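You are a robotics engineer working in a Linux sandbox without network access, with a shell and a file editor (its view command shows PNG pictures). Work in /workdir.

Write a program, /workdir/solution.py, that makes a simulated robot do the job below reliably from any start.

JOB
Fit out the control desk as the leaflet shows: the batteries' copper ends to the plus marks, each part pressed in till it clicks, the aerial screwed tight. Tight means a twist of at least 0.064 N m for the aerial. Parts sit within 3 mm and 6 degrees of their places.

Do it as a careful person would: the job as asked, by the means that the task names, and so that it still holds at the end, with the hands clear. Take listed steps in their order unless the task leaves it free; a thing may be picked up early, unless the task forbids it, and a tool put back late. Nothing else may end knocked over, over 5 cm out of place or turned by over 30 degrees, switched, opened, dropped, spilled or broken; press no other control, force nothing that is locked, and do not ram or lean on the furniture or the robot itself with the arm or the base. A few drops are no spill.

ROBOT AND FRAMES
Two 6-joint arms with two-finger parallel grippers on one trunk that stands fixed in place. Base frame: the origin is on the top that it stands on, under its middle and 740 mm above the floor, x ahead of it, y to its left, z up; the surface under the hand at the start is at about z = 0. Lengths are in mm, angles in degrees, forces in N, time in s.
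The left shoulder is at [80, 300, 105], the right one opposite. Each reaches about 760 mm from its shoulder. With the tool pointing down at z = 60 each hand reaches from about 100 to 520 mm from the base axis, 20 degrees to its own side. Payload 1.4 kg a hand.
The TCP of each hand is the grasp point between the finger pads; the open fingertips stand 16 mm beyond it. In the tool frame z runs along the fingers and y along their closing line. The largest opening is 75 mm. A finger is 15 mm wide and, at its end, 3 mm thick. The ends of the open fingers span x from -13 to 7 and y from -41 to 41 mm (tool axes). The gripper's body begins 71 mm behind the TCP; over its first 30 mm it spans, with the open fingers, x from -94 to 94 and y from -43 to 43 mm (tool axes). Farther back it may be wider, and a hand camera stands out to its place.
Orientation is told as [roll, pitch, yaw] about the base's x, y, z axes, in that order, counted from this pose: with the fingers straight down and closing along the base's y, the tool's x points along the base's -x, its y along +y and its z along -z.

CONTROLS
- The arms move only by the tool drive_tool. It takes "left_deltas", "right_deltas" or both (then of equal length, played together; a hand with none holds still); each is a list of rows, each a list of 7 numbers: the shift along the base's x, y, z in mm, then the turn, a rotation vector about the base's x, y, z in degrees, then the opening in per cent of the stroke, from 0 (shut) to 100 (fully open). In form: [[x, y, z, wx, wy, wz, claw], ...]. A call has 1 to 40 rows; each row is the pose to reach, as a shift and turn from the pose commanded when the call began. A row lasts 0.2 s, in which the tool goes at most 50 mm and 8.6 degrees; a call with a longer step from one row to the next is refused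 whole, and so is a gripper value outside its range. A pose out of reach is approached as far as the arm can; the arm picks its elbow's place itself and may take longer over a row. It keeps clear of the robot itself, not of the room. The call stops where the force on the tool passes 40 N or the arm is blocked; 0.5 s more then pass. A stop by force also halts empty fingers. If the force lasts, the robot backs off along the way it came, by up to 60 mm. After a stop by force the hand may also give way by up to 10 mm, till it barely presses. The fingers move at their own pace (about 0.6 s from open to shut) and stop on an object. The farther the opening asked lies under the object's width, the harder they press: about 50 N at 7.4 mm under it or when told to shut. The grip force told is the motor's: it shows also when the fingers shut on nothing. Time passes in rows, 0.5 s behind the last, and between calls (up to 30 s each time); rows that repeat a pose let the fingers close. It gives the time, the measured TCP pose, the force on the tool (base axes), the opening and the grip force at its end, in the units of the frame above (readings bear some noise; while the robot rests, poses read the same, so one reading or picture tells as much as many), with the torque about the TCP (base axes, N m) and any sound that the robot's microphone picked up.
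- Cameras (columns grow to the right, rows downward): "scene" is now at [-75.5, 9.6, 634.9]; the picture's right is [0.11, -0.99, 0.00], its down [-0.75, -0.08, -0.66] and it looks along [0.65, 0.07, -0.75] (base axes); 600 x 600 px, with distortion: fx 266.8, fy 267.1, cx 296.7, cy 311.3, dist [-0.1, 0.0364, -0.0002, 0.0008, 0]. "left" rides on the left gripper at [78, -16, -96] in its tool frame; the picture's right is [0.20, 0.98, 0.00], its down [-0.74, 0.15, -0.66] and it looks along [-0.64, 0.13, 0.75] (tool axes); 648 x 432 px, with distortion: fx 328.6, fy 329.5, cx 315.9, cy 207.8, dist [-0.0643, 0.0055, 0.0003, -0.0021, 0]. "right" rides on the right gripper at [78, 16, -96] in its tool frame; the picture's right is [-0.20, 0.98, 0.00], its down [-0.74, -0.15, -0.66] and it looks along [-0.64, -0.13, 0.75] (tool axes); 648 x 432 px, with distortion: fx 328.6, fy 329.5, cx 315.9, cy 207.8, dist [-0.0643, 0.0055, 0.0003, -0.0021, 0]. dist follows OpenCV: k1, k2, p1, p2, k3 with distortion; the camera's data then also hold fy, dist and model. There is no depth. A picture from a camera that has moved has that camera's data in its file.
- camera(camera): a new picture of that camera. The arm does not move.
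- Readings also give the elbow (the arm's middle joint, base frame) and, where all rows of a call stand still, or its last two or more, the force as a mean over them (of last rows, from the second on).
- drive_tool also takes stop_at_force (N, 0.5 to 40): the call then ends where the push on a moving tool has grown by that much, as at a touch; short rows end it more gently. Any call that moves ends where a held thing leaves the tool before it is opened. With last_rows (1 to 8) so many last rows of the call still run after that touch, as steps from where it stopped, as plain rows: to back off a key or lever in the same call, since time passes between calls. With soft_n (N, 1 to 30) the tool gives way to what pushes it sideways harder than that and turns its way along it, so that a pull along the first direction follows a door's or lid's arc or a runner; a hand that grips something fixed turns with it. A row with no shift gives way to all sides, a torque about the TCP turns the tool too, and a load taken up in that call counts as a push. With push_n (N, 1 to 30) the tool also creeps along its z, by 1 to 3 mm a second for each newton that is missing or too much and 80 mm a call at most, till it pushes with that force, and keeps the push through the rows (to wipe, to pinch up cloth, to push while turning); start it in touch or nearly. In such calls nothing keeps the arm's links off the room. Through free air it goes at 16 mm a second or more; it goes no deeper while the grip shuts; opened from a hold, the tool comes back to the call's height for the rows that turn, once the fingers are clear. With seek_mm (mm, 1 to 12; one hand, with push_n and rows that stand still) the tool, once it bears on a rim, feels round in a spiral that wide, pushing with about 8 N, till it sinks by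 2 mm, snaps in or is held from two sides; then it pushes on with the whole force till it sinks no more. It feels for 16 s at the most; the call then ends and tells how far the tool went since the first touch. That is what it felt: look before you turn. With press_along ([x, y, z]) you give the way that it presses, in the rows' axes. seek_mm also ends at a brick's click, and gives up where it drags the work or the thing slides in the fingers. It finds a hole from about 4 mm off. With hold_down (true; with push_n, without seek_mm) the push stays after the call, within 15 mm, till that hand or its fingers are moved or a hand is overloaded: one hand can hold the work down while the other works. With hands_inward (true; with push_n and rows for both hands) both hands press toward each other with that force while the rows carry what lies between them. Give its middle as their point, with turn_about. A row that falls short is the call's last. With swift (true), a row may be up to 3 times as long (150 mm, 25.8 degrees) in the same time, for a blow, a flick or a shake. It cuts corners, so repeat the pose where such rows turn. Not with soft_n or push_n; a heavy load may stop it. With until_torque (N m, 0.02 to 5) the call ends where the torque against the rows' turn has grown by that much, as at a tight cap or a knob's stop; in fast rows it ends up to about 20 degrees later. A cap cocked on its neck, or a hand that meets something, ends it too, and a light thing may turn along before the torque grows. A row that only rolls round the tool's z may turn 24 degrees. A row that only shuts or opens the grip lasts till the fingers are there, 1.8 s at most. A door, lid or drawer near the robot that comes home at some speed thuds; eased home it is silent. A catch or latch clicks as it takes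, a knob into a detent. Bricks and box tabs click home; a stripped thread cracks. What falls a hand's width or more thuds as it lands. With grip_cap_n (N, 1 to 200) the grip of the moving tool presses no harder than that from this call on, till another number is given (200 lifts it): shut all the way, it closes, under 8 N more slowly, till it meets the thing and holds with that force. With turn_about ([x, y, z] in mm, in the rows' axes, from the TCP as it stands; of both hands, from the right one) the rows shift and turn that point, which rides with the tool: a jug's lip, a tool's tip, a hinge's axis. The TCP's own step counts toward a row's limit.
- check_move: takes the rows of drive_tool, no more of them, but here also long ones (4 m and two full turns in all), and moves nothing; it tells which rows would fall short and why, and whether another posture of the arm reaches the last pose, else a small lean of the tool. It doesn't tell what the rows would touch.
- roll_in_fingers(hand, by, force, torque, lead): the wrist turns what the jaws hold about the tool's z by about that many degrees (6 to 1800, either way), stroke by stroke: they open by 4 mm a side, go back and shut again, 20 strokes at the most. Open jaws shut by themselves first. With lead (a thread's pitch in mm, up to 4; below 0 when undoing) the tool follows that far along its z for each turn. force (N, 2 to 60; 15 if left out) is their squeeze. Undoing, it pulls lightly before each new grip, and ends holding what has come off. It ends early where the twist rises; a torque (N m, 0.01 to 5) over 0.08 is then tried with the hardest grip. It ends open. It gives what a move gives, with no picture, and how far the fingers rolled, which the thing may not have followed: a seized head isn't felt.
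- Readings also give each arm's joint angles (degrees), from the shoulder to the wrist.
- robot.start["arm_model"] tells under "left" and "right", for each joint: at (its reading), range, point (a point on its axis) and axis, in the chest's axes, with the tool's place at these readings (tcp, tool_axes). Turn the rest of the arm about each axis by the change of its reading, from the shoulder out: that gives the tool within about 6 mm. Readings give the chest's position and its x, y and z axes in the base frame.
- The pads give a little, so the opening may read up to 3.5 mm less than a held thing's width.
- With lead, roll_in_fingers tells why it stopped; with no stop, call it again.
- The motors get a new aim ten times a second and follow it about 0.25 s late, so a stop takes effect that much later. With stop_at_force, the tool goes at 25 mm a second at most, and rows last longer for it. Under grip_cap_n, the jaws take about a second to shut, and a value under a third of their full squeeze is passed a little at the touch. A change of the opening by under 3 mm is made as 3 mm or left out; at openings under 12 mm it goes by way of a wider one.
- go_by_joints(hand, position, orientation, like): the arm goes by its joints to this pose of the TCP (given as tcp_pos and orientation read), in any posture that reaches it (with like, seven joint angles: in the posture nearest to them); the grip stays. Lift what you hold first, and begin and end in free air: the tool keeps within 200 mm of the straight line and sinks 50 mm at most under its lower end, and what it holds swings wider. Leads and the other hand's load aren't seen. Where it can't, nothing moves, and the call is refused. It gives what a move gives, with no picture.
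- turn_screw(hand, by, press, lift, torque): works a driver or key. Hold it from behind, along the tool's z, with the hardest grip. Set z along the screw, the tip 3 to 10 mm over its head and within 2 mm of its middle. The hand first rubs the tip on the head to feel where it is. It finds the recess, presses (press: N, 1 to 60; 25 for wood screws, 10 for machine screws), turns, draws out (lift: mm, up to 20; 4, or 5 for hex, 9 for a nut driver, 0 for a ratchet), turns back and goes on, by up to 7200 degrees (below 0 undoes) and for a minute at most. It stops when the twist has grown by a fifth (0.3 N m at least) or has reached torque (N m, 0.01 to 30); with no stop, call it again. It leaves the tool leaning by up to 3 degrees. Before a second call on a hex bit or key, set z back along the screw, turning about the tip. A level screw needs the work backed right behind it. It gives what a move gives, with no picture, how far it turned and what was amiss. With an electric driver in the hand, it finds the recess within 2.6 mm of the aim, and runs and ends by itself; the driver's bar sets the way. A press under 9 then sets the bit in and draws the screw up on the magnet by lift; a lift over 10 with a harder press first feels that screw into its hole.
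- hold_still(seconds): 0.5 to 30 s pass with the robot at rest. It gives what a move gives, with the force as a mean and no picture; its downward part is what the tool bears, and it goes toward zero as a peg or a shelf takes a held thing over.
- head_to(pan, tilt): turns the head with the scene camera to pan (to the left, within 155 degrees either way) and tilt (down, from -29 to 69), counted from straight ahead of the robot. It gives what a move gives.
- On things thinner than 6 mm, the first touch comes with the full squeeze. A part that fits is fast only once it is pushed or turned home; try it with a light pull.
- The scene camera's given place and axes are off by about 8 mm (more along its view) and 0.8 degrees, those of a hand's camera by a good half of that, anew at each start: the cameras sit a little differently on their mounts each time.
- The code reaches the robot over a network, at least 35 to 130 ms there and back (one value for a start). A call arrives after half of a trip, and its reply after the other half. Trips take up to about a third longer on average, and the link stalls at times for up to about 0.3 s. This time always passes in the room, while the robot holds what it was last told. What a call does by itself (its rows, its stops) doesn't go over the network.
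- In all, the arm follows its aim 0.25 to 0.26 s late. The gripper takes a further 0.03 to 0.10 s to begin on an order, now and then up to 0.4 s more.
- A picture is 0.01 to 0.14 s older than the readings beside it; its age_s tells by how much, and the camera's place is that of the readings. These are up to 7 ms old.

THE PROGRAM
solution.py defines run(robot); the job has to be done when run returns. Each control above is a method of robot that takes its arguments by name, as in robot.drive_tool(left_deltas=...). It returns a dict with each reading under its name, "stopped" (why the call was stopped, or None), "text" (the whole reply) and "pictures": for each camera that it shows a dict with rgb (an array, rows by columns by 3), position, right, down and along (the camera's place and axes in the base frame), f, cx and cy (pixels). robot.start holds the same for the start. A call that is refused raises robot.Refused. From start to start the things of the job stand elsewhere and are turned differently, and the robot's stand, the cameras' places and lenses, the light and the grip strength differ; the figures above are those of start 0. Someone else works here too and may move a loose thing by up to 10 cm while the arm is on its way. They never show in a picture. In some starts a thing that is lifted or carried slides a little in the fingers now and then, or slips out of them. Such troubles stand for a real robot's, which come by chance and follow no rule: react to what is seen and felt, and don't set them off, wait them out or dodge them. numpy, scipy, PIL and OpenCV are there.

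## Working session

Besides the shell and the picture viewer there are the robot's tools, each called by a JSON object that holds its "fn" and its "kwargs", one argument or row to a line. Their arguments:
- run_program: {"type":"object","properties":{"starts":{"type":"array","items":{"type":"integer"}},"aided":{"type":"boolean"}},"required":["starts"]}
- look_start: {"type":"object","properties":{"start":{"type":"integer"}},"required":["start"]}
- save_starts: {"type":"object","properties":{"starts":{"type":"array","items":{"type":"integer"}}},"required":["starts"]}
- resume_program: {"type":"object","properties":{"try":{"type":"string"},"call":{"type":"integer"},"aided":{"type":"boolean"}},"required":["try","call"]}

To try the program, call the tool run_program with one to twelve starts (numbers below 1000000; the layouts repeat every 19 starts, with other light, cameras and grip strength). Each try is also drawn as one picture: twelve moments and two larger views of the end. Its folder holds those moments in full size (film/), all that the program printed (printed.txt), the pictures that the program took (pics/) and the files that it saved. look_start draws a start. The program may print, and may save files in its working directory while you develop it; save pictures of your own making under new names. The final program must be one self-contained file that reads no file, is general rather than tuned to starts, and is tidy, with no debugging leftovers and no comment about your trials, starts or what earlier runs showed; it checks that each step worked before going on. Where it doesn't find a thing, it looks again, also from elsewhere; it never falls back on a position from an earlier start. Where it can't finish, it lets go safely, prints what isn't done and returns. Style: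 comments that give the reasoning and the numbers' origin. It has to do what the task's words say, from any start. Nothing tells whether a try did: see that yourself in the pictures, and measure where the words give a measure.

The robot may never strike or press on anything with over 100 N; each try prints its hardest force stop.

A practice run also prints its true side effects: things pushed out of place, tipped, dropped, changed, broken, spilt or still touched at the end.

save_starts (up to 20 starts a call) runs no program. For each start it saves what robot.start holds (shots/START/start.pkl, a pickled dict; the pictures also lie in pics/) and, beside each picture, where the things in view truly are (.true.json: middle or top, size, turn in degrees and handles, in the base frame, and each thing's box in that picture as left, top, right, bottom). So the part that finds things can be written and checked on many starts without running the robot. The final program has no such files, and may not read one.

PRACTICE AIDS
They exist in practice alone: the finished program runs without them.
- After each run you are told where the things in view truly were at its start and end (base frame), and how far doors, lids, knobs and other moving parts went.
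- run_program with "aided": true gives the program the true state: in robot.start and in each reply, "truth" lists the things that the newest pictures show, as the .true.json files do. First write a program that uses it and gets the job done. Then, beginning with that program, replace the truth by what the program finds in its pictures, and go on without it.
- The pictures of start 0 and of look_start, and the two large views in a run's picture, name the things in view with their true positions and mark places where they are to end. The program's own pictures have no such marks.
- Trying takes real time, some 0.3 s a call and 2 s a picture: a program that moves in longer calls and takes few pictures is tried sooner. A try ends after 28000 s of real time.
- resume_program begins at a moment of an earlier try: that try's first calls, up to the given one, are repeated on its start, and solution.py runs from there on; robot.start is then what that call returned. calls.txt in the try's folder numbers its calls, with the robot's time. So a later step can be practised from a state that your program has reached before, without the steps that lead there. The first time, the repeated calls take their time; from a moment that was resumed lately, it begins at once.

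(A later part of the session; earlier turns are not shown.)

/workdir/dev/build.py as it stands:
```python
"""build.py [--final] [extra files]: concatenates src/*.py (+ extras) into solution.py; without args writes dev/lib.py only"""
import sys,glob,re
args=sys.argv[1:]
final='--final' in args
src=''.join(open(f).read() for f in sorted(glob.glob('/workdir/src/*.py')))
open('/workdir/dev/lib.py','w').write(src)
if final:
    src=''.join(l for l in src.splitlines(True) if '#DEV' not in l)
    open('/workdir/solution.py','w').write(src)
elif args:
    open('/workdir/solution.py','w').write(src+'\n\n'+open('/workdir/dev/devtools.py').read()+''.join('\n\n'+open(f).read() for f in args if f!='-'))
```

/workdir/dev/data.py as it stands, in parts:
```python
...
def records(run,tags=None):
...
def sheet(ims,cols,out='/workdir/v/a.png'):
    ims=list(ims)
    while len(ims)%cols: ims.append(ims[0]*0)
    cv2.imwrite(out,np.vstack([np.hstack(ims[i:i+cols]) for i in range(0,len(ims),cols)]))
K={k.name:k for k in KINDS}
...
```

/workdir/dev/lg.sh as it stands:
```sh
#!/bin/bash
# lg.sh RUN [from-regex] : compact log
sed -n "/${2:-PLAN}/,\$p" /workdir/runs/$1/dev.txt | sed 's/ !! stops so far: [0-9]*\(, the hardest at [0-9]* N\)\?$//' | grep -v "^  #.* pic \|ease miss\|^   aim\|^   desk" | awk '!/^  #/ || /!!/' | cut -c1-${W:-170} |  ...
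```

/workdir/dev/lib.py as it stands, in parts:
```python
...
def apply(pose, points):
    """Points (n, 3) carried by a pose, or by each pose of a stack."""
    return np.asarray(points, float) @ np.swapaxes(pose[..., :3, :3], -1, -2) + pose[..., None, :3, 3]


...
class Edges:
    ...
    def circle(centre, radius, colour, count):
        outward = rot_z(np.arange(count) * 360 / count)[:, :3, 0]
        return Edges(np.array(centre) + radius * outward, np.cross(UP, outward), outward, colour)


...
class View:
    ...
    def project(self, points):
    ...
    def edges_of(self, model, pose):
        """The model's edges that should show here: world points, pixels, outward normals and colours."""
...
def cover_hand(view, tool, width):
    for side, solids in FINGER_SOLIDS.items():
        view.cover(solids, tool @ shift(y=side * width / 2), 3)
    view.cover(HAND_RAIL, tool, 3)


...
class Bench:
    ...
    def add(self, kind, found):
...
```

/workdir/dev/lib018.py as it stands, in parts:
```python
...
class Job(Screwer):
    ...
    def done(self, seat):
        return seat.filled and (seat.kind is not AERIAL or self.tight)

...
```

```bash
cd /workdir/dev; python3 build.py - ; python3 build.py; python3 chk.py ../solution.py | tail -20; ./lg.sh 021_start86 "PLAN arming" | cut -c1-200 | head -120
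```

```text
undefined []
unused ['run']
unused attrs ['truth', 'h']
edges ['eye']
long lines [2164, 2609, 2704, 2710, 2711, 2712, 2714, 2715]
PLAN arming plug [ 235.  -187.5   17.8] right 21 125.1 True
   hover arming plug [ 236.6 -188.5   17.8] moved [1.9 0.6] cost 4.18 score 0.71 rise -2.13
   load [ 0.6 -0.3 -0.8  0.1  0.1 -0.3] support 0.78 w 34.4 moved
   load [0. 0. 0. 0. 0. 0.] support 0.79 w 34.4 
   down [-0.7  1.3 -2.   0.1 -0.2  0. ] as planned
    found arming plug [ 316.7 -173.4   15.4] up [ 0.  1. -0.] 0.85 ['arming plug']
PLAN arming plug [ 316.7 -173.4   17.9] right 8 41.08 False
   hover arming plug [ 314.2 -173.2   17.8] moved [2.5 0.5] cost 30.24 score 0.85 rise 0.74
   load [ 2.8 -0.1  2.4  0.1  8.7  0.2] support 0.36 w 16.6 moved
   load [-0.2 -0.  -0.6  0.  -0.9  0. ] support 0.46 w 16.6 moved
   load [ 0.5 -0.   0.1  0.   0.8  0. ] support 0.46 w 16.6 moved
   load [ 0.  -0.  -0.1 -0.  -0.  -0. ] support 0.35 w 16.6 moved
   touch [ 0.3  1.5 13.2 -0.  -0.5  0.1] of 13 z 83.01
   chance 0.04
   load [ 0.3  0.1 -1.4  0.1 -3.9  0.1] support 0.55 w 16.6 
   load [0. 0. 0. 0. 0. 0.] support 0.51 w 16.6 
   touch [ 0.6  0.3 12.2 -0.1 -0.4  0.4] of 13 z 80.6
   chance 0.06
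   load [0. 0. 0. 0. 0. 0.] support 0.51 w 16.6 
   load [ 0.5 -0.   0.2  0.   0.8  0. ] support 0.48 w 16.6 moved
   touch [ 0.6  0.2 12.4  0.4 -0.2  0.2] of 13 z 80.8
   chance 0.0
   load [0. 0. 0. 0. 0. 0.] support 0.46 w 16.6 
   load [ 3.9 -0.   8.4 -0.  13.6 -0. ] support 0.65 w 16.6 
   touch [-1.6  8.5 11.6 12.9  3.3  0.1] of 13 z 82.19
   chance 0.0
   load [ 0.6 -0.   0.5 -0.   1.3 -0. ] support 0.66 w 16.6 moved
   load [0.1 0.  0.4 0.  0.6 0. ] support 0.54 w 16.6 moved
   touch [-0.4 -0.1 14.7  0.3  0.2  0. ] of 13 z 88.24
   chance 0.0
   load [ 1.2 -0.   0.9 -0.   2.4 -0. ] support 0.66 w 16.6 moved
   load [0. 0. 0. 0. 0. 0.] support 0.64 w 16.6 
   touch [ 0.  -0.6 14.1 -0.6 -0.4 -0.2] of 13 z 88.22
   chance 0.0
   load [0. 0. 0. 0. 0. 0.] support 0.65 w 16.6 
   load [0. 0. 0. 0. 0. 0.] support 0.66 w 16.6 
   touch [-1.8  0.1 13.9 -0.1 -0.6  0.4] of 13 z 88.23
   chance 0.0
SETBACK the arming plug doesn't go into its socket
   load [-1.7 -0.  -1.  -0.  -3.1 -0. ] support 0.54 w 16.6 moved
   down [  1.1   1.1 -11.7   0.2  -0.2  -0.2] as planned
    doubt arming plug [ 311.9 -170.3   27. ] 0.1 0.23
    found arming plug [ 310.  -171.7   17.4] up [-0.  1.  0.] 0.92 ['arming plug']
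PLAN arming plug [ 310.  -171.7   17.8] right 8 66.54 False
  #464 check r 7r [-16.3  -9.9 -25.5  19.  -32.5  -0.   34.8] t None !! every row is in reach
   hover arming plug [ 309.7 -171.6   17.8] moved [0.8 1.4] cost 31.8 score 0.92 rise 0.25
   load [2.8 0.3 5.3 0.2 8.5 0.2] support 0.4 w 16.6 moved
   load [ 0.1 -0.1  0.4 -0.1  0.8 -0.1] support 0.48 w 16.6 
   load [0. 0. 0. 0. 0. 0.] support 0.47 w 16.6 
   load [-0.2  0.  -0.1 -0.  -0.3 -0. ] support 0.46 w 16.6 moved
   touch [ 0.9  0.8 14.4 -0.3 -0.5  0.2] of 13 z 86.69
   chance 0.03
   load [0. 0. 0. 0. 0. 0.] support 0.47 w 16.6 
   load [-0. -0.  0. -0.  0. -0.] support 0.45 w 16.6 moved
   touch [ 0.6 -0.1 14.5  0.2 -0.1  0. ] of 13 z 86.97
   chance 0.0
   load [-0.1  0.  -0.1  0.  -0.2  0. ] support 0.48 w 16.6 moved
   load [0. 0. 0. 0. 0. 0.] support 0.48 w 16.6 
   touch [ 0.4 -0.1 14.2 -1.  -0.1 -0.2] of 13 z 86.99
   chance 0.0
   load [0. 0. 0. 0. 0. 0.] support 0.48 w 16.6 
   load [ 0.1 -0.  -0.  -0.   0.1 -0. ] support 0.48 w 16.6 moved
   touch [-0.1 -0.6 14.5  0.3 -0.6 -0. ] of 13 z 87.08
   chance 0.0
   load [0. 0. 0. 0. 0. 0.] support 0.48 w 16.6 
   touch [ 0.3  1.3 14.1 -0.1 -0.3 -0.1] of 13 z 86.68
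   chance 0.0
   load [0. 0. 0. 0. 0. 0.] support 0.48 w 16.6 
   touch [ 1.  -0.1 14.4 -0.1 -0.7  0.1] of 13 z 86.69
   chance 0.0
   load [ 0.1  0.  -0.1  0.  -0.1  0. ] support 0.45 w 16.6 moved
   load [0. 0. 0. 0. 0. 0.] support 0.47 w 16.6 
   touch [ 2.2 -0.2 14.6 -0.1 -0.7  0.1] of 13 z 86.99
   chance 0.0
SETBACK the arming plug doesn't go into its socket
   load [0. 0. 0. 0. 0. 0.] support 0.44 w 16.6 
   down [-0.4  1.1 -1.9  0.2  0.1 -0. ] as planned
    found arming plug [ 413.2 -168.8   16.7] up [-0.  1. -0.] 0.62 ['arming plug']
PLAN arming plug [ 413.2 -168.8   17.9] right 8 88.93 False
   hover arming plug [ 413.2 -167.9   17.9] moved [0.8 0.4] cost 30.37 score 0.62 rise -1.18
   load [-0.6  0.2  0.9  0.1  2.6  0.1] support 0.6 w 16.3 moved
   load [ 5.6 -0.1  7.  -0.1 15.6 -0.1] support 0.62 w 16.3 
   load [ 0.6  0.   0.3  0.   1.1 -0. ] support 0.65 w 16.3 moved
   load [ 0.   0.  -0.   0.  -0.2  0. ] support 0.66 w 16.3 moved
   touch [-0.2  1.6 14.1 -0.3 -0.4  0.2] of 13 z 89.49
   chance 0.01
   load [-0.2 -0.1  0.4 -0.1  0.2 -0.1] support 0.7 w 16.3 
   load [0. 0. 0. 0. 0. 0.] support 0.62 w 16.3 
   touch [ 0.8 -1.3 13.8 -0.3 -0.1  0. ] of 13 z 89.31
   chance 0.0
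   load [ 0.3 -0.  -0.2 -0.   0.  -0. ] support 0.54 w 16.3 moved
   load [ 0.3 -0.   0.7 -0.   1.3 -0. ] support 0.62 w 16.3 moved
   touch [ 0.3  1.  13.7  1.1 -0.4  0. ] of 13 z 89.4
   chance 0.0
   load [0. 0. 0. 0. 0. 0.] support 0.61 w 16.3 
   load [ 0.4 -0.   0.2 -0.   0.6 -0. ] support 0.6 w 16.3 moved
   touch [-0.6  0.5 13.6  0.5  0.1 -0.2] of 13 z 89.12
   chance 0.0
   load [0. 0. 0. 0. 0. 0.] support 0.53 w 16.6 
   touch [-0.4 -0.3 13.4 -0.5 -0.4  0.2] of 13 z 89.16
   chance 0.0
   load [0. 0. 0. 0. 0. 0.] support 0.52 w 16.6 
   load [0. 0. 0. 0. 0. 0.] support 0.49 w 16.6 
   touch [ 1.6 -0.6 13.6 -0.1 -0.  -0.2] of 13 z 89.23
   chance 0.0
   load [0. 0. 0. 0. 0. 0.] support 0.5 w 16.6 
   load [-0.8 -0.1 -0.5 -0.1 -1.6 -0. ] support 0.5 w 16.6 moved
   touch [ 0.  -2.7 13.4 -1.9 -0.4 -0.1] of 13 z 89.15
   chance 0.0
SETBACK the arming plug doesn't go into its socket
   load [0. 0. 0. 0. 0. 0.] support 0.52 w 16.6 
   down [  0.6   0.6 -14.1   0.2  -0.2  -0.2] as planned
    doubt arming plug [ 305.5 -170.7   27. ] 0.09 0.27
    found arming plug [ 305.9 -172.5   17.6] up [0. 1. 0.] 0.89 ['arming plug']
PLAN arming plug [ 305.9 -172.5   17.7] right 8 128.08 False
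  #699 check r 7r [ -8.6  -7.8 -22.7  17.6 -29.6   1.4  34.8] t None !! every row is in reach
   hover arming plug [ 305.6 -172.5   17.7] moved [0.6 1.2] cost 37.53 score 0.89 rise 0.55
   load [0.8 0.4 0.8 0.5 0.6 0.7] support 0.49 w 16.3 moved
   load [0. 0. 0. 0. 0. 0.] support 0.43 w 16.3 
   load [0. 0. 0. 0. 0. 0.] support 0.42 w 16.3 
```

```bash
cd /workdir/dev; cat t50.py; cat t51.py; cat ../src/48_finding.py
```

```text
# t50.py RUN:n,n : whole line-up pictures with overlays
from data import *
ims=[]
for spec in sys.argv[1:]:
    run,ns=spec.split(':');ns=list(map(int,ns.split(',')))
    for t,k in records(run,['lineup']):
        v=k['view']
        if v.n in ns:
            kind=K[k['kind']];cover_hand(v,k['tool'],k['width']);v.blockers=[(DESK_BODY,k['desk'])];_,px,_,_=v.edges_of(kind.held,k['pose']);v.blockers=[]
            o=DeskOutline();_,pd,_,_=v.edges_of(o,k['desk'])
            im=v.picture['rgb'][...,::-1].copy()
            for pp,col in ((px,(0,255,0)),(pd,(255,255,0))):
                for p in pp: cv2.circle(im,tuple(int(round(a*4)) for a in p),3,col,-1,cv2.LINE_AA,2)
            im=im[::-1,::-1].copy();cv2.putText(im,f'{run} {v.n}',(3,14),0,0.5,(0,255,255),1);ims.append(im)
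sheet(ims,2)
# t51.py RUN:n,n : whole pictures (hover, load, lineup, seated) with the part's overlay
from data import *
ims=[]
for spec in sys.argv[1:]:
    run,ns=spec.split(':');ns=list(map(int,ns.split(',')));done=set()
    for t,k in records(run,['hover','load','seated']):
        v=k['view']
        if v.n in ns and v.n not in done:
            done.add(v.n)
            kind=K[k['kind']];cover_hand(v,k['tool'],k['width']);_,px,_,_=v.edges_of(kind.shape,k['pose'])
            im=v.picture['rgb'][...,::-1].copy()
            for p in px: cv2.circle(im,tuple(int(round(a*4)) for a in p),3,(0,255,0),-1,cv2.LINE_AA,2)
            im=im[::-1,::-1].copy();cv2.putText(im,f'{run} {v.n} {t}',(3,14),0,0.5,(0,255,255),1);ims.append(im)
sheet(ims,2)


# ---------------------------------------------------------------------------
# Finding a loose part: blobs of its colour, then guesses at how it lies, then edge fits
# ---------------------------------------------------------------------------


class Ground:
    """What parts lie on: the table, and terraces on it given as (pose of the top, half sizes)."""

    def __init__(self, *terraces):
        self.terraces = terraces
        self.levels = [0.0] + [pose[2, 3] for pose, _ in terraces]

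    def height(self, points):
        flat = points.reshape(-1, 3)
        height = np.zeros(len(flat))
        for pose, half in self.terraces:
            height[(abs(apply(inverse(pose), flat)[:, :2]) < half).all(1)] = pose[2, 3]
        return height.reshape(points.shape[:-1])

    def lift(self, kind, poses):
        """How far a part at each of the poses has to go up (or down) to just touch what is under it."""
        points = apply(poses, kind.rims)
        height = self.height(points)
        under = height < apply(poses, [kind.middle])[..., 2] + 5  # anything higher is a wall beside it
        return (np.where(under, height, 0.0) + kind.lip - points[..., 2]).max(-1)


def come_to_rest(kind, pose, ground):
    """Lowers a part that lies level onto the ground, or tips it over an edge."""
    centre = apply(pose, [kind.centre])[0]
    tips = [STILL]
    if np.ptp(ground.height(apply(pose, kind.rims))) > 0:
        tips += [rot_z(way) @ rot_y(angle) @ rot_z(-way) for angle in range(2, 22, 2)
                 for way in heading(pose[:2, 0]) + np.array((0, 180) if kind is BATTERY else SQUARE)]
    poses = shift(*centre) @ np.array(tips) @ shift(*-centre) @ pose
    lift = ground.lift(kind, poses)
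    return shift(z=lift.min()) @ poses[lift.argmin()]


def settled(kind, pose, ground):
    """How a part comes to lie that is let go at this pose: in the nearest of its rests."""
    ups = (np.array(kind.rests)[:, None] @ kind.twins)[..., 2, :3].reshape(-1, 3)  # in the part's own frame
    turn = Rotation.align_vectors([pose[2, :3]], [ups[np.argmax(ups @ pose[2, :3])]])[0]
    pose = pose @ nudged(shift(*kind.centre), np.r_[0, 0, 0, turn.as_rotvec(degrees=True)]) @ shift(*-kind.centre)
    return shift(z=ground.lift(kind, pose)) @ pose


def colour_match(view, kind, poses):
    """For each pose, how well the picture has the part's colours where they would be."""
    matches = []
    for colour in dict(kind.fill):
        pixels = view.project(apply(poses, np.concatenate([points for own, points in kind.fill if own == colour])))
        shown = view.shows(pixels)
        matches.append(((view.lookup(view.like(colour), pixels) * shown).sum(-1) + 0.5) / (shown.sum(-1) + 1))
    return np.mean(matches, 0)


# The word on the radio's top, a millimetre to each character.
RADIO_LABEL = ("#####....#....####...#...###..",
               "##.##...###...##.##..#..##.##.",
               "#...##..###...#...#######...##",
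               "#####..#####..#...#######...##",
               "#####..#####..#...####.##...##",
               "#..##..##..#####.##..#..##.##.",
               "#...#..#...#..####...#...###..")


def label_match(view, pose):
    """The correlation of the picture with the word on the radio's top; 0 if that face doesn't show."""
    ink = np.array([[letter == "#" for letter in row] for row in RADIO_LABEL], float)
    y, x = grid(np.arange(3, -4, -1), np.arange(-14.5, 15))
    points = np.c_[x, y, np.full(len(x), 34)]
    shown = view.sees(apply(pose, points))
    if unit(view.eye - apply(pose, points).mean(0)) @ pose[:3, 2] < 0.2 or shown.mean() < 0.5:
        return 0.0
    slips = shift(*grid(*[np.arange(-2, 2.1, 0.5)] * 2))  # the pose may be that far off
    rgb = view.lookup(view.rgb, view.project(apply(pose @ slips, points[shown])))
    return np.corrcoef(ink.ravel()[shown], rgb[..., 0] / (rgb[..., 2] + 0.02))[0, 1:].max()


def right_way_round(view, pose):
    """The radio's outline is nearly the same four ways round; the word on its top tells them apart."""
    fits = [fit_loose(view, RADIO, pose @ shift(z=17) @ turn @ shift(z=-17), 4.0)
            for turn in (STILL, rot_x(180), rot_y(180), rot_z(180))]
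    matches = [label_match(view, each.pose) for each in fits]
    if max(matches) > 0.5:
        return [fits[np.argmax(matches)]]
    for each in fits:  # a bare end face is the underside; with neither end in view it stays in doubt
        facing = unit(view.eye - apply(each.pose, [RADIO.middle])[0]) @ each.pose[:3, 2]
        legible = norm(view.eye - pose[:3, 3]) < 260 and each.pose[2, 2] > -0.5
        each.score *= np.interp(facing * legible, [-0.45, -0.25, 0.25, 0.45], [0.85, 0.55, 0.55, 0.3])
    return fits


def judged(view, kind, found):
    """Adds a score of 0..1 to a fit: edges found and colours met, less where much of the part is hidden."""
    seen = view.sees(apply(found.pose, kind.skin)).mean()
    found.score = found.share * min(1.0, colour_match(view, kind, found.pose) / 0.75) * ramp(seen, 0.1, 0.6)
    found.view = view
    return found


def fit_loose(view, kind, pose, reach=5.0):
    """Fits a part that rests on something. reach: how many mm it may be off."""
    tipped = min(angle_between(pose[2, :3], rest[2, :3]) for rest in kind.rests) > 1.5
    lean = 4.0 if tipped else 1.0
    pixels = max(3.0, reach * view.focal[0] / norm(pose[:3, 3] - view.eye))
    return judged(view, kind, fit(kind.shape, pose, [view], [10, 10, 2.5, lean, lean, 15], (pixels, pixels / 2 + 1, 2.5, 2)))


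def fit_again(view, kind, pose):
    """Fits a part that lies within some millimetres of this pose."""
    found = fit_loose(view, kind, pose, 7.0)
    if kind is COVER and found.score > 0.3:  # it has no colour to go by, and its long sides still fit when it is off lengthwise
        return max((fit_loose(view, kind, found.pose @ shift(x), 5.0) for x in either_way(0, 6, 12, 18)), key=lambda each: each.score)
    return found


def blobs(view, kind):
    """The pixels of each patch of the part's colour that has about the right size."""
    mask = (view.like(kind.colour) > 0.45) & (view.blocked == 0)
    mask = cv2.morphologyEx(mask.astype(np.uint8), cv2.MORPH_CLOSE, np.ones((5, 5), np.uint8))
    for outline in cv2.findContours(mask, cv2.RETR_EXTERNAL, cv2.CHAIN_APPROX_SIMPLE)[0]:
        area, pixels = cv2.contourArea(outline), outline[:, 0].astype(float)
        if area > 6:
            spot = view.on_plane([pixels.mean(0)], 20.0)
            distance = norm(spot[0] - view.eye)
            full = np.prod(np.sort(np.ptp(kind.mark, axis=0))[1:]) * (view.focal[0] / distance) ** 2
            if 0.1 * full < area < 3.5 * full and distance < 900:
                yield pixels


COMPASS = rot_z(np.arange(0, 360, 30))[:, :2, 0]


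def guesses(view, kind, blob, rest, ground, height):
    """The likeliest poses of a part that lies so on ground of this height, if the blob is its mark."""
    reach = (blob @ COMPASS.T).max(0)
    middle = 2 * reach @ COMPASS / len(COMPASS)
    ray = view.rays([middle])[0]
    poses = rot_z(np.arange(0, 360, 10)) @ rest
    marks = apply(poses, [middle_of(kind.mark)])[:, 0]
    spot = view.on_plane([middle], marks[0, 2] + height)
    if height not in ground.height(spot + np.c_[10 * COMPASS, np.zeros(len(COMPASS))]):
        return
    poses[:, :3, 3] += spot - marks
    misfit = abs((view.project(apply(poses, kind.mark)) @ COMPASS.T).max(1) - reach).mean(1) / np.ptp(blob, axis=0).mean()
    match = colour_match(view, kind, poses) - misfit
    peaks = np.flatnonzero((match >= np.roll(match, 1)) & (match >= np.roll(match, -1)) & (match > 0.35))
    for pose in poses[peaks[np.argsort(-match[peaks])][:3 if kind is RADIO else 1]]:
        rested = come_to_rest(kind, pose, ground)
        yield shift(*ray[:2] * (rested - pose)[2, 3] / ray[2]) @ rested


def find_loose(view, kind, ground, wanted):
    """Fits for the parts of this kind that lie on the ground, at places for which wanted() holds."""
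    if kind is COVER:
        return find_cover(view, ground, wanted)
    found = []
    for blob in blobs(view, kind):
        if not wanted(view.on_plane([blob.mean(0)] * 3, np.array([10.0, 35.0, 60.0]))).any():
            continue
        fits = []
        for (order, rest), height in itertools.product(enumerate(kind.rests), ground.levels):
            for pose in guesses(view, kind, blob, rest, ground, height):
                if wanted(apply(pose, [kind.middle]))[0]:
                    fits.append(fit_loose(view, kind, pose))
                    fits[-1].score *= 1.0 if order < 2 else 0.9  # the odd ways only come of a fall
        if not fits:
            continue
        best = max(fits, key=lambda f: f.score * f.count**0.3)
        if kind is RADIO:
            fits = right_way_round(view, best.pose)
        elif kind is JOYSTICK and best.pose[2, 2] > 0.9:  # its round cap says nothing of its turn
            fits += [fit_loose(view, kind, best.pose @ rot_z(turn)) for turn in (22, 45, 68)]
        found.append(max(fits, key=lambda f: f.score * f.count**0.3))
    return found


def find_cover(view, ground, wanted):
    """The cover is nearly the mat's colour, so its guesses come from its outline."""
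    rim = Edges.rectangle((0, 0, 9), (62, 42), "any", 12.0)
    plate = np.c_[(*grid((-45, -15, 15, 45), (-28, 28)), np.full(8, 9))]
    x, y = grid(np.arange(40, 560, 6.0), np.arange(-520, 520, 6.0))
    spots = np.c_[x, y, np.zeros(len(x))]
    spots[:, 2] = np.where(ground.height(spots) > BOARD_TOP, DESK_TOP, BOARD_TOP)  # it spans the bay
    spots = spots[view.sees(spots + 20 * UP) & wanted(spots) & (norm(spots - view.eye) < 520)]
    slate = cv2.blur(view.like("slate"), (9, 9))
    spots = spots[view.lookup(slate, view.project(spots + 15 * UP)) > 0.25]
    if not len(spots):
        return []
    field, starts = edge_field(view, 2.0), []
    for turn in rot_z(np.arange(0, 180, 5)):
        points = apply(turn, rim.points) + spots[:, None]
        pixels = view.project(points)
        along = unit(view.project(points + apply(turn, rim.along)) - pixels)
        scores = edge_scores(view, field, pixels, along[..., ::-1] * [1, -1])
        scores *= view.lookup(slate, view.project(apply(turn, plate) + spots[:, None])).mean(1) + 0.3
        starts.append((scores.max(), shift(*spots[scores.argmax()]) @ turn))
    starts.sort(key=lambda start: -start[0])
    fits = [fit_again(view, COVER, rested) for _, pose in starts[:3] for rested in (pose, come_to_rest(COVER, pose, ground))]
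    return [max(fits, key=lambda f: f.score)]


def slide(x, z, swing):
    """How a part can move between flat pads, which pinch it 8 mm beyond the TCP."""
    return shift(x, 0, z + 8) @ rot_y(swing) @ shift(z=-8)


SLIDES = [slide(*move) for move in ((0, 0, 0), (5, 0, 0), (-5, 0, 0), (0, 5, 0), (0, -5, 0), (0, 10, 0))]
SLIDES += [slide(0, 0, swing) for swing in either_way(7, 15, 28)]
WIDE_SWINGS = [slide(0, 0, swing) for swing in either_way(42, 56, 70, 85, 100, 115, 130)]


def support(view, model, pose):
    """-1..1: each rim that is there speaks for the pose, each wrong colour just inside or outside of one against it."""
    _, pixels, normals, colours = view.edges_of(model, pose)
    if len(pixels) < 8:
        return -1.0
    found, clear = view.nearest_edges(pixels, normals, colours, 2)
    evidence = clear * ramp(abs(found), 1.4, 0.6)
    for colour in set(colours) - {"any", "slate"}:
        chosen = colours == colour
        inside, outside = ([pixels[chosen] + way * k * normals[chosen] for k in (2, 3.5)] for way in (-1, 1))
        # Glints and shade spoil the colour inside a true rim. Outside it much is dark, and the desk has marks in the parts' colours.
        own, shaded = (view.lookup(view.like(each), np.array(inside)).max(0) for each in (colour.replace("dark", "dim"), "dark"))
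        beyond = view.lookup(view.like(colour), np.array(outside)).min(0) * (colour != "dark" and not view.blockers)
        against = (1 - evidence[chosen]) * (1 - own) * (1 - 0.7 * shaded)
        evidence[chosen] = (evidence[chosen] * (0.3 + 0.7 * own) - against) * (1 - beyond) - 0.4 * beyond
    return evidence.sum() / (len(evidence) + 3)


def edges_on(view, kind, pose):
    """A model of whatever edges show on a part in this picture: rims, creases, print and glints."""
    field = edge_field(view, 0.8)
    pixels = np.argwhere(cv2.Canny(np.uint8(180 * np.sqrt(view.rgb.mean(2).clip(0, 2))), 25, 50, L2gradient=True))[::2, ::-1].astype(float)
    outline = view.project(apply(pose, kind.shape.corners))
    pixels = pixels[view.shows(pixels) & (abs(pixels - middle_of(outline)) < np.ptp(outline, axis=0) / 2 + 3).all(1)]
    if not len(pixels):
        return kind.shape
    camera = inverse(pose) @ view.pose
    rays = view.rays(pixels) @ pose[:3, :3]
    crossings = np.array([solid.crossing(camera[None, :3, 3], rays, 0.6) for solid in kind.shape.solids])
    depth = np.where(crossings[:, 0] < crossings[:, 1], crossings[:, 0], np.inf).min(0)
    across = unit(view.lookup(field, pixels)) @ camera[:3, :2].T
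    hit = depth < np.inf
    return Outline(Edges(camera[:3, 3] + depth[hit, None] * rays[hit], np.cross(across, rays)[hit], across[hit], "any"))


def find_in_hand(view, kind, in_hand, earlier):
    """How a part lies in the fingers, from a view in the tool's frame.

    earlier: the views in which it lay as in_hand says. Gives its pose, the support for that, and whether it has moved.
    """
    def fitted(views, start, mm):
        spread = [mm, 0.2, mm, 0.3, 2 * mm, 0.3] if earlier else [mm, 0.7, mm, 1.5, 2 * mm, 1.5]
        return fit(kind.held, start, views, spread, (3 * mm + 2, 2 * mm + 1, 3, 2)).pose

    def best(merit, poses, doubt):
        def worth(pose):
            move = pose @ inverse(in_hand)
            mm = norm(apply(move, skin) - skin).mean()
            shown = norm(view.project(apply(move, rims)) - view.project(rims)).sum() / (len(rims) + 1e-9) / 3  # 3 px to the mm
            return merit(pose) - doubt(mm) - 0.04 * max(mm - 2.5 * shown, 0)  # a move that hardly shows is mostly noise

        return max(poses, key=worth)

    def outline(pose):
        return support(view, kind.held, pose)

    skin, rims = apply(in_hand, kind.skin), view.edges_of(kind.held, in_hand)[0]
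    poses = [fitted([view], in_hand, 1.2)]
    for moves, enough in ((SLIDES, 0.8), (WIDE_SWINGS, 0.25)):
        if max(map(outline, poses)) < enough:
            poses += [fitted([view], move @ in_hand, 2.5) for move in moves]
    if not earlier:
        pose = best(outline, poses, lambda mm: min(0.025 * mm, 0.25))
        return pose, outline(pose), True
    # Holes and marks behind a part offer edges of its own shape, so a move has to carry along all that was seen on it.
    marks = edges_on(earlier[-1], kind, in_hand)
    poses += [fit(marks, pose, [view], [1, 0.1, 1, 0.1, 2, 0.1], (3, 2)).pose for pose in [in_hand, *poses]]
    pose = best(lambda pose: outline(pose) + 1.5 * support(view, marks, pose), [in_hand, *poses],
                lambda mm: min(0.06 * mm, 0.12 + 0.01 * mm, 0.25) + 0.06 * (mm > 0))
    if pose is not in_hand:
        return pose, outline(pose), True
    # It lies still, so all its pictures, with their different backgrounds, bear on one pose.
    views = [*earlier[:2], *earlier[2:][-1:], view]

    def overall(pose):
        return np.mean([support(each, kind.held, pose) for each in views])

    pose = best(overall, [in_hand, fitted(views, best(overall, poses, lambda mm: 0.025 * mm), 1.0)],
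                lambda mm: 0.025 * mm + 0.04 * (mm > 0))
    return pose, overall(pose), False
```

```bash
cd /workdir/dev; ls ../runs/021_start86 | head; ls ../runs/021_start86 | wc -l; cat devtools.py; cat t49.py
```

```text
calls.txt
dev.txt
film
film.png
keep.pkl
pics
printed.txt
solution.py
8
import pickle as _pickle, time as _time, json as _json
np.set_printoptions(precision=1, suppress=True, linewidth=220)
_LOG = open("dev.txt", "w")
def log(*a):
    print(*[round(float(x), 2) if isinstance(x, (float, np.floating)) else x for x in a], file=_LOG); _LOG.flush()
_KEEP = open("keep.pkl", "wb")
def keep(tag, **k):
    """dumps records; Views are stored without their pixels (pics/ has them, in order)"""
    def slim(v):
        if isinstance(v, View):
            return dict(n=v.picture.get("n"), cam=v.picture.get("cam"), pose=v.pose, balance=v.balance)
        return v
    _pickle.dump((tag, {a: slim(b) for a, b in k.items()}), _KEEP); _KEEP.flush()
class Spy:
    def __init__(s, robot):
        s.r = robot; s.start = robot.start; s.Refused = robot.Refused; s.n = 0; s.pics = 0; s.truth = list(robot.start.get("truth", [])); s.t = 0
    def __getattr__(s, name):
        def call(**k):
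            r = getattr(s.r, name)(**k); s.n += 1
            if "truth" in r: s.truth = r["truth"]
            if name == "camera":
                s.pics += 1; r["pictures"][k["camera"]].update(n=s.pics, cam=k["camera"]); log(f"  #{s.n} pic {s.pics} {k['camera']}"); return r
            h = k.get("hand") or ("left" if "left_deltas" in k else "right" if "right_deltas" in k else s.__dict__.get("h", "left")); s.h = h
            extra = [l for l in r["text"].split("\n") if not l.startswith(("left_", "right_", "time", "chest", "head", "left joints", "right joints")) and l.strip()]
            s.t = r.get("time", s.t)
            log(f"  #{s.n} {name[:5]} {h[0]}", *[f"{len(b)}r {np.round(b[-1], 1)}" if "deltas" in a else f"{a}={b}" for a, b in k.items() if a != "hand"], "t", r.get("time"),
                *[np.array(r[h + "_" + a]) for a in ("tcp_pos", "orientation", "wrist_force", "gripper_width")] if "time" in r else [], *(["!!"] + extra if extra else []))
            return r
        return call
import sys,glob,re
kind=sys.argv[1]
for d in sorted(glob.glob('/workdir/runs/01[5-9]_*')+glob.glob('/workdir/runs/0[2-9][0-9]_*')):
    try: L=open(d+'/dev.txt').read().split('\n')
    except: continue
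    cur=None;out=[]
    for l in L:
        if l.startswith('PLAN'):
            cur=l[5:l.index('[')].strip()
            if cur==kind: out.append('||'+re.sub(r'.*\] (\w)\w* (\d+).*',r'\1\2',l))
        elif l.startswith('PRESS'): cur=None
        if cur==kind:
            if l.startswith('   touch'): out.append(' '.join(l.split('[')[1].split(']')[0].split()[:3]))
            if l.startswith('   chance'): out[-1]+=' c'+l.split()[1]
            if 'heard: snap' in l or 'heard: click' in l: out.append('SNAP')
            if l.startswith('SETBACK'): out.append('!'+l[8:40])
    if out: print(d[-11:].replace('start',''),' | '.join(out))
```

```bash
cd /workdir/dev; python3 t49.py "arming plug" | cut -c1-420; awk '/PLAN arming/{f=1} f' ../runs/021_start86/dev.txt | grep -E "pic |load|touch|PLAN" | cut -c1-120 | head -50
```

```text
016_19 ||r7 | 1.9 -0.3 12.4 c0.0 | 2.1 1.7 11.2 c0.02 | 2.6 1.7 10.3 c0.04 | 1.5 0.9 5.3 c1.0 | SNAP
016_20 ||r2 | -0.7 -1.6 8. c0.94 | SNAP
016_22 ||r1 | -2. 6. 8.7 c0.0 | -1.3 4.5 5.6 c0.0 | -2.1 5.9 8.6 c0.0 | -0.3 -1.2 13.7 c0.0 | -0.6 -4.1 13.7 c0.0 | -0.3 0.3 12.3 c0.34 | SNAP
016_23 ||r0 | -0.4 1.3 13.9 c0.08 | -0.6 -0.6 13.8 c0.0 | 0.9 -1.3 13.6 c0.0 | 0.9 0.6 13.9 c0.0 | -1.6 -0.8 14. c0.0 | -1. 0.2 13.9 c0.0 | 0.9 -0.2 13.7 c0.0 | !the arming plug doesn't click ho | ||r0 | -0.6 1. 11.4 c0.36 | SNAP
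016_27 ||r2 | -0.5 1.1 14.8 c0.0 | -0.5 -1. 10.4 c1.0 | SNAP
016_31 ||r2 | -1.2 1.3 15. c0.0 | -1.6 -1.6 7.8 c1.0 | SNAP
018_40 ||r18 | ||l8 | -0.9 -0.6 6.7 c0.96 | SNAP
018_43 ||r21 | ||l8 | 1.7 3.3 8.1 c0.03 | -2. -2. 16.1 c0.0 | 1.8 3.6 10.4 c0.02 | SNAP
018_44 ||r12 | ||r8 | 2.2 -4.2 12.4 c0.0 | 1.3 -7.8 18.4 c0.0 | 3. -1.2 14.3 c0.01 | SNAP | -1.5 8.8 2.7 c0.0
018_45 ||r17 | ||r7 | 0.2 -0.1 8. c0.96 | SNAP
018_47 ||r11 | ||r7 | 0.9 1.3 11.9 c0.03 | 2.4 1.6 5.3 c0.93 | !the arm can't push there | ||r7 | 1.1 0.1 10.1 c0.67 | !the arm can't push there | ||r7 | 0. 2.5 12.9 c0.0 | 2.6 0.9 5.1 c0.89 | !the arm can't push there | ||r7 | 0.7 -0.1 5.4 c0.95 | SNAP | -1. -1.9 -0.3 c0.93
018_48 ||r21 | ||r8 | 0.2 -1. 8.3 c0.88 | SNAP
018_49 ||l22 | ||l8 | -1.6 -8.2 9.7 c0.0 | -1.7 -8.8 7.2 c0.0 | -1.7 -9.1 7.4 c0.0 | -1.8 -9.1 7.1 c0.0 | -1.7 -9.2 7.2 c0.0 | -1.7 -8.9 7.2 c0.0 | 1.5 10.1 15.7 c0.0 | !the arming plug doesn't click ho | ||l8 | 0.3 -1.7 14.9 c0.0 | 0.6 4.6 9.2 c0.0 | !the arming plug can't be fitted  | ||l8 | -0.2 0. 7.7 c0.96 | SNAP
018_51 ||r0 | -0.2 3.3 4.9 c0.47 | SNAP
018_53 ||r22 | ||r8 | 2. -4.1 10.4 c0.0 | 1.6 -9.1 16.3 c0.0 | 0.3 1.5 11.9 c0.16 | !the arming plug isn't seen in th | ||r11 | ||r8 | -0.1 1.1 16.5 c0.0 | 0.1 -0.8 10.6 c0.94 | SNAP
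018_54 ||l2 | 0.9 0.5 13.8 c0.0 | -0.8 -0.1 6.1 c0.98 | SNAP
018_55 ||r2 | 0.6 -0.7 9.3 c0.76 | SNAP
018_56 ||r7 | -0.4 -0. 5.5 c0.96 | 0.4 0.8 3.7 c0.95 | SNAP
019_57 ||r7 | 2.4 0.3 8.6 c0.82
019_60 ||r1 | -0.4 -0.2 10. c0.76 | SNAP
019_63 ||r12 | ||r8 | 0.3 0.1 14.2 c0.11 | 0.2 0.4 14.7 c0.0 | 0.2 0.7 15.3 c0.0 | 0.3 -2.5 19.1 c0.0 | 0.3 0.7 14.8 c0.0 | 0.3 -1.7 19.2 c0.0 | 0.4 0.5 12.8 c0.2 | !the arming plug doesn't go into  | ||r8 | -0.1 0.7 12.4 c0.22 | -0.1 0.7 12.3 c0.0 | 0.1 -0. 15.2 c0.0 | 0. 0.5 9.2 c0.88
019_65 ||r4 | 0.2 0.7 9.9 c0.76
019_67 ||r8 | !the fingers met something on the | ||r8 | 0.7 0.4 11.2 c0.43 | 0.7 0.4 12.2 c0.01 | 0.6 0.4 12.5 c0.0 | 0.7 0.2 13. c0.0 | 0.5 0.4 13.2 c0.0 | 0.5 0.4 13.2 c0.0 | 0.5 0.1 12.5 c0.0 | !the arming plug doesn't go into  | !no arming plug is found that can | ||r8 | !the arm can't get that close to  | ||r22 | !the arm can't get that close to  | ||l22 | ||r8 | -0.1 0.4 12.1 c0.36 | 0.1 -0.1 13.9 c0.02 | 0.2 
019_68 ||r22 | ||l8 | 0.6 0.1 12.1 c0.37 | !the arming plug sticks in its so | ||l11 | ||l8 | 0.2 -0.9 16.6 c0.0 | 0.4 0.7 16.6 c0.0 | 0.1 1.5 17. c0.0 | 0.2 0.9 17.3 c0.0 | 0.1 0.6 17.1 c0.0 | -0.8 0.9 17.1 c0.0 | 2.5 2.2 17. c0.0 | !the arming plug doesn't go into  | ||l8 | -0. -0.3 14. c0.1 | 0.1 -0.5 10.3 c0.87 | !the arming plug sticks in its so | ||l11 | ||l7 | 1.3 -1. 5.3 c0.94
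019_71 ||r1 | 0.8 0. 13.6 c0.09 | 0.8 -0. 13.2 c0.0 | -0.5 -0.6 10.2 c0.97
019_74 ||r2 | -0.2 -0.6 7.6 c0.95 | SNAP
019_75 ||r21 | ||r8 | -0.7 0.9 8.6 c0.87
020_57 ||r7 | 2.3 1.6 6.3 c0.88 | SNAP
020_58 ||r2 | -0.3 1.1 14.5 c0.0 | -0.9 -0.9 9.9 c0.97 | SNAP
020_61 ||r0 | 0. 0.5 4.4 c0.97 | SNAP
020_67 ||r8 | !the fingers met something on the | ||r8 | 0.2 0.4 10.4 c0.7 | SNAP
020_68 ||l22 | ||l8 | -0.7 -0.6 8.5 c0.91 | SNAP
020_69 ||l20 | !the arming plug isn't as it was  | ||r2 | 0.2 -0.3 16.1 c0.0 | -1.8 -0.8 8.5 c0.97
021_76 ||r7 | 2. 0.2 8. c0.89
021_77 ||r2 | !the arming plug can't be fitted  | ||l11 | ||l8 | 0.2 -0.3 16.3 c0.01 | 0.4 -0.2 12.5 c0.74 | SNAP
021_79 ||r1 | 0.6 1.2 12.9 c0.12 | -0.8 -1.4 17.7 c0.0 | 0.4 1.4 9.7 c0.83 | SNAP
021_80 ||r0 | -0.4 0.9 6.1 c0.96 | SNAP
021_81 ||r21 | ||l8 | -0.8 -1.5 11.5 c0.1 | -5.3 -8.2 12.7 c0.0 | -0.3 -0.9 11.1 c0.02 | ||r8 | -5.3 11.4 14.1 c0.0 | -1.3 0.3 11. c0.89 | !the arming plug sticks in its so | ||r8 | !the arm can't get that close to  | ||r11 | ||l8 | 0.9 -0.3 15.1 c0.04 | -0.1 0.2 15.3 c0.0 | 0.3 -0.5 14.1 c0.0 | SNAP
021_82 ||r12 | ||r8 | 0.3 0.5 11.8 c0.4 | SNAP
021_83 ||r18 | ||r7 | 0.7 0.7 8.9 c0.92
021_84 ||r2 | -0.1 -1.2 8.2 c0.9 | SNAP
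021_85 ||r11 | ||r7 | 3.3 2.7 5.8 c0.65 | !the arming plug sticks in its so | ||r7 | 1.8 1.6 6. c0.91 | 1.4 1.4 5.3 c0.93
021_86 ||r21 | ||r8 | 0.3 1.5 13.2 c0.04 | 0.6 0.3 12.2 c0.06 | 0.6 0.2 12.4 c0.0 | -1.6 8.5 11.6 c0.0 | -0.4 -0.1 14.7 c0.0 | 0. -0.6 14.1 c0.0 | -1.8 0.1 13.9 c0.0 | !the arming plug doesn't go into  | ||r8 | 0.9 0.8 14.4 c0.03 | 0.6 -0.1 14.5 c0.0 | 0.4 -0.1 14.2 c0.0 | -0.1 -0.6 14.5 c0.0 | 0.3 1.3 14.1 c0.0 | 1. -0.1 14.4 c0.0 | 2.2 -0.2 14.6 c0.0 | !the arming plug doesn't go into  | ||r8 | -0.2 1.6 14.1 c0.01 
021_87 ||l22 | ||l8 | 0.1 -0.1 12.4 c0.36 | SNAP
PLAN arming plug [ 235.  -187.5   17.8] right 21 125.1 True
  #326 pic 68 right
  #334 pic 69 right
   load [ 0.6 -0.3 -0.8  0.1  0.1 -0.3] support 0.78 w 34.4 moved
  #336 pic 70 right
   load [0. 0. 0. 0. 0. 0.] support 0.79 w 34.4 
  #347 pic 71 right
PLAN arming plug [ 316.7 -173.4   17.9] right 8 41.08 False
  #349 pic 72 right
  #357 pic 73 right
   load [ 2.8 -0.1  2.4  0.1  8.7  0.2] support 0.36 w 16.6 moved
  #359 pic 74 right
   load [-0.2 -0.  -0.6  0.  -0.9  0. ] support 0.46 w 16.6 moved
  #362 pic 75 right
   load [ 0.5 -0.   0.1  0.   0.8  0. ] support 0.46 w 16.6 moved
  #369 pic 76 right
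   load [ 0.  -0.  -0.1 -0.  -0.  -0. ] support 0.35 w 16.6 moved
   touch [ 0.3  1.5 13.2 -0.  -0.5  0.1] of 13 z 83.01
  #374 pic 77 right
   load [ 0.3  0.1 -1.4  0.1 -3.9  0.1] support 0.55 w 16.6 
  #382 pic 78 right
   load [0. 0. 0. 0. 0. 0.] support 0.51 w 16.6 
   touch [ 0.6  0.3 12.2 -0.1 -0.4  0.4] of 13 z 80.6
  #387 pic 79 right
   load [0. 0. 0. 0. 0. 0.] support 0.51 w 16.6 
  #395 pic 80 right
   load [ 0.5 -0.   0.2  0.   0.8  0. ] support 0.48 w 16.6 moved
   touch [ 0.6  0.2 12.4  0.4 -0.2  0.2] of 13 z 80.8
  #400 pic 81 right
   load [0. 0. 0. 0. 0. 0.] support 0.46 w 16.6 
  #407 pic 82 right
   load [ 3.9 -0.   8.4 -0.  13.6 -0. ] support 0.65 w 16.6 
   touch [-1.6  8.5 11.6 12.9  3.3  0.1] of 13 z 82.19
  #412 pic 83 right
   load [ 0.6 -0.   0.5 -0.   1.3 -0. ] support 0.66 w 16.6 moved
  #419 pic 84 right
   load [0.1 0.  0.4 0.  0.6 0. ] support 0.54 w 16.6 moved
   touch [-0.4 -0.1 14.7  0.3  0.2  0. ] of 13 z 88.24
  #424 pic 85 right
   load [ 1.2 -0.   0.9 -0.   2.4 -0. ] support 0.66 w 16.6 moved
  #431 pic 86 right
   load [0. 0. 0. 0. 0. 0.] support 0.64 w 16.6 
   touch [ 0.  -0.6 14.1 -0.6 -0.4 -0.2] of 13 z 88.22
  #436 pic 87 right
   load [0. 0. 0. 0. 0. 0.] support 0.65 w 16.6 
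  #443 pic 88 right
   load [0. 0. 0. 0. 0. 0.] support 0.66 w 16.6 
   touch [-1.8  0.1 13.9 -0.1 -0.6  0.4] of 13 z 88.23
  #448 pic 89 right
   load [-1.7 -0.  -1.  -0.  -3.1 -0. ] support 0.54 w 16.6 moved
```

```bash
cd /workdir/dev; cat data.py; cat > t65.py <<'E'
# t65.py RUN:n,n : zoomed pictures of the held part, raw and with overlay
from data import *
ims=[]
for spec in sys.argv[1:]:
    run,ns=spec.split(':');ns=list(map(int,ns.split(',')));done=set()
    for t,k in records(run,['hover','load','seated']):
        v=k['view']
        if v.n in ns and v.n not in done:
            done.add(v.n)
            kind=K[k['kind']];cover_hand(v,k['tool'],k['width']);_,px,_,_=v.edges_of(kind.held,k['pose'])
            c=v.project(apply(k['pose'],[kind.middle]))[0].astype(int)
            im=v.picture['rgb'][...,::-1].copy()
            im=cv2.copyMakeBorder(im,80,80,80,80,0)[c[1]:c[1]+160,c[0]:c[0]+160]
            im=cv2.resize(im,None,fx=2,fy=2,interpolation=cv2.INTER_CUBIC)
            for p in px: cv2.circle(im,tuple(int(round(a*4)) for a in (p-c+80+.25)*2),3,(0,255,0),-1,cv2.LINE_AA,2)
            im=im[::-1,::-1].copy();cv2.putText(im,f'{run} {v.n} {t}',(3,14),0,0.45,(0,255,255),1);ims.append(im)
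sheet(ims,4)
E
python3 t65.py 021_start86:72,73,74,75,76,78,82,84,86,88 021_start76:$(awk '/PLAN arming/{f=1} f' ../runs/021_start76/dev.txt | grep " pic " | head -6 | awk '{print $3}' | paste -sd,)
```

```text
import sys,pickle,glob,json,os
sys.path.insert(0,'/workdir/dev')
from lib import *
np.set_printoptions(precision=1,suppress=True,linewidth=220)
def picfiles(run): return [f for f in sorted(glob.glob(f'/workdir/runs/{run}/pics/*.png'),key=lambda f:int(os.path.basename(f).split('_')[0])) if not os.path.basename(f).startswith('000')]
def loadpic(f):
    j=json.load(open(f[:-4]+'.json'));j['rgb']=cv2.imread(f)[...,::-1].copy()
    if 'f' not in j: print(list(j))
    return j
def records(run,tags=None):
    F=picfiles(run);out=[]
    with open(f'/workdir/runs/{run}/keep.pkl','rb') as fh:
        while True:
            try: tag,k=pickle.load(fh)
            except EOFError: break
            if tags and tag not in tags: continue
            for a,b in list(k.items()):
                if isinstance(b,dict) and 'cam' in b and b['n']:
                    k[a]=View(loadpic(F[b['n']-1]),b['pose'],b['balance']);k[a].file=F[b['n']-1];k[a].n=b['n']
            out.append((tag,k))
    return out
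def crop(view,point,half=60,scale=4,overlay=None,label=None):
    c=view.project(np.array([point],float))[0];x0,y0=np.round(c-half).astype(int)
    M=np.array([[scale,0,-x0*scale+(scale-1)/2],[0,scale,-y0*scale+(scale-1)/2]],float)
    im=cv2.warpAffine(view.picture['rgb'][...,::-1],M,(int(2*half*scale),)*2,flags=cv2.INTER_CUBIC)
    for px,col in overlay or []:
        for p in px@M[:,:2].T+M[:,2]: cv2.circle(im,tuple(int(round(v*4)) for v in p),4,col,-1,cv2.LINE_AA,2)
    im=im[::-1,::-1].copy()
    if label: cv2.putText(im,label,(3,14),0,0.45,(0,255,255),1,cv2.LINE_AA)
    return im
def sheet(ims,cols,out='/workdir/v/a.png'):
    ims=list(ims)
    while len(ims)%cols: ims.append(ims[0]*0)
    cv2.imwrite(out,np.vstack([np.hstack(ims[i:i+cols]) for i in range(0,len(ims),cols)]))
K={k.name:k for k in KINDS}
def board_of(s):
    from layouts import layout
    L={t['name']:t for t in layout(s%19)};return shift(*L['radio board']['centre'][:2],9)@rot_z(L['radio board']['yaw']+90)
def prepared(run):
    s=int(run.split('start')[1]);R=records(run);B=board_of(s)
    end=[k for t,k in R if t=='end'][0];desk=desk_pose(*end['cal'][18:]);bal={}
    for t,k in R:
        if 'view' not in k: continue
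        v=k['view'];cover_hand(v,v.pose@inverse(end['mounts'][k['hand']]),k['width'])
        if t=='desk' and k['hand'] not in bal:
            pts=apply(k['fit'],np.c_[(*grid(np.arange(-110,111,10.),[-62,26,62]),np.zeros(69))])
            px=v.project(pts);bal[k['hand']]=neutralising(v.lookup(v.picture['rgb'],px[v.shows(px)]))
        v.balance=np.float32(bal[k['hand']])
    return R,B,desk
def P(pos,ori):
    T=shift(*pos);T[:3,:3]=Rotation.from_euler('xyz',ori,degrees=True).as_matrix()@TOOL_DOWN[:3,:3];return T
```

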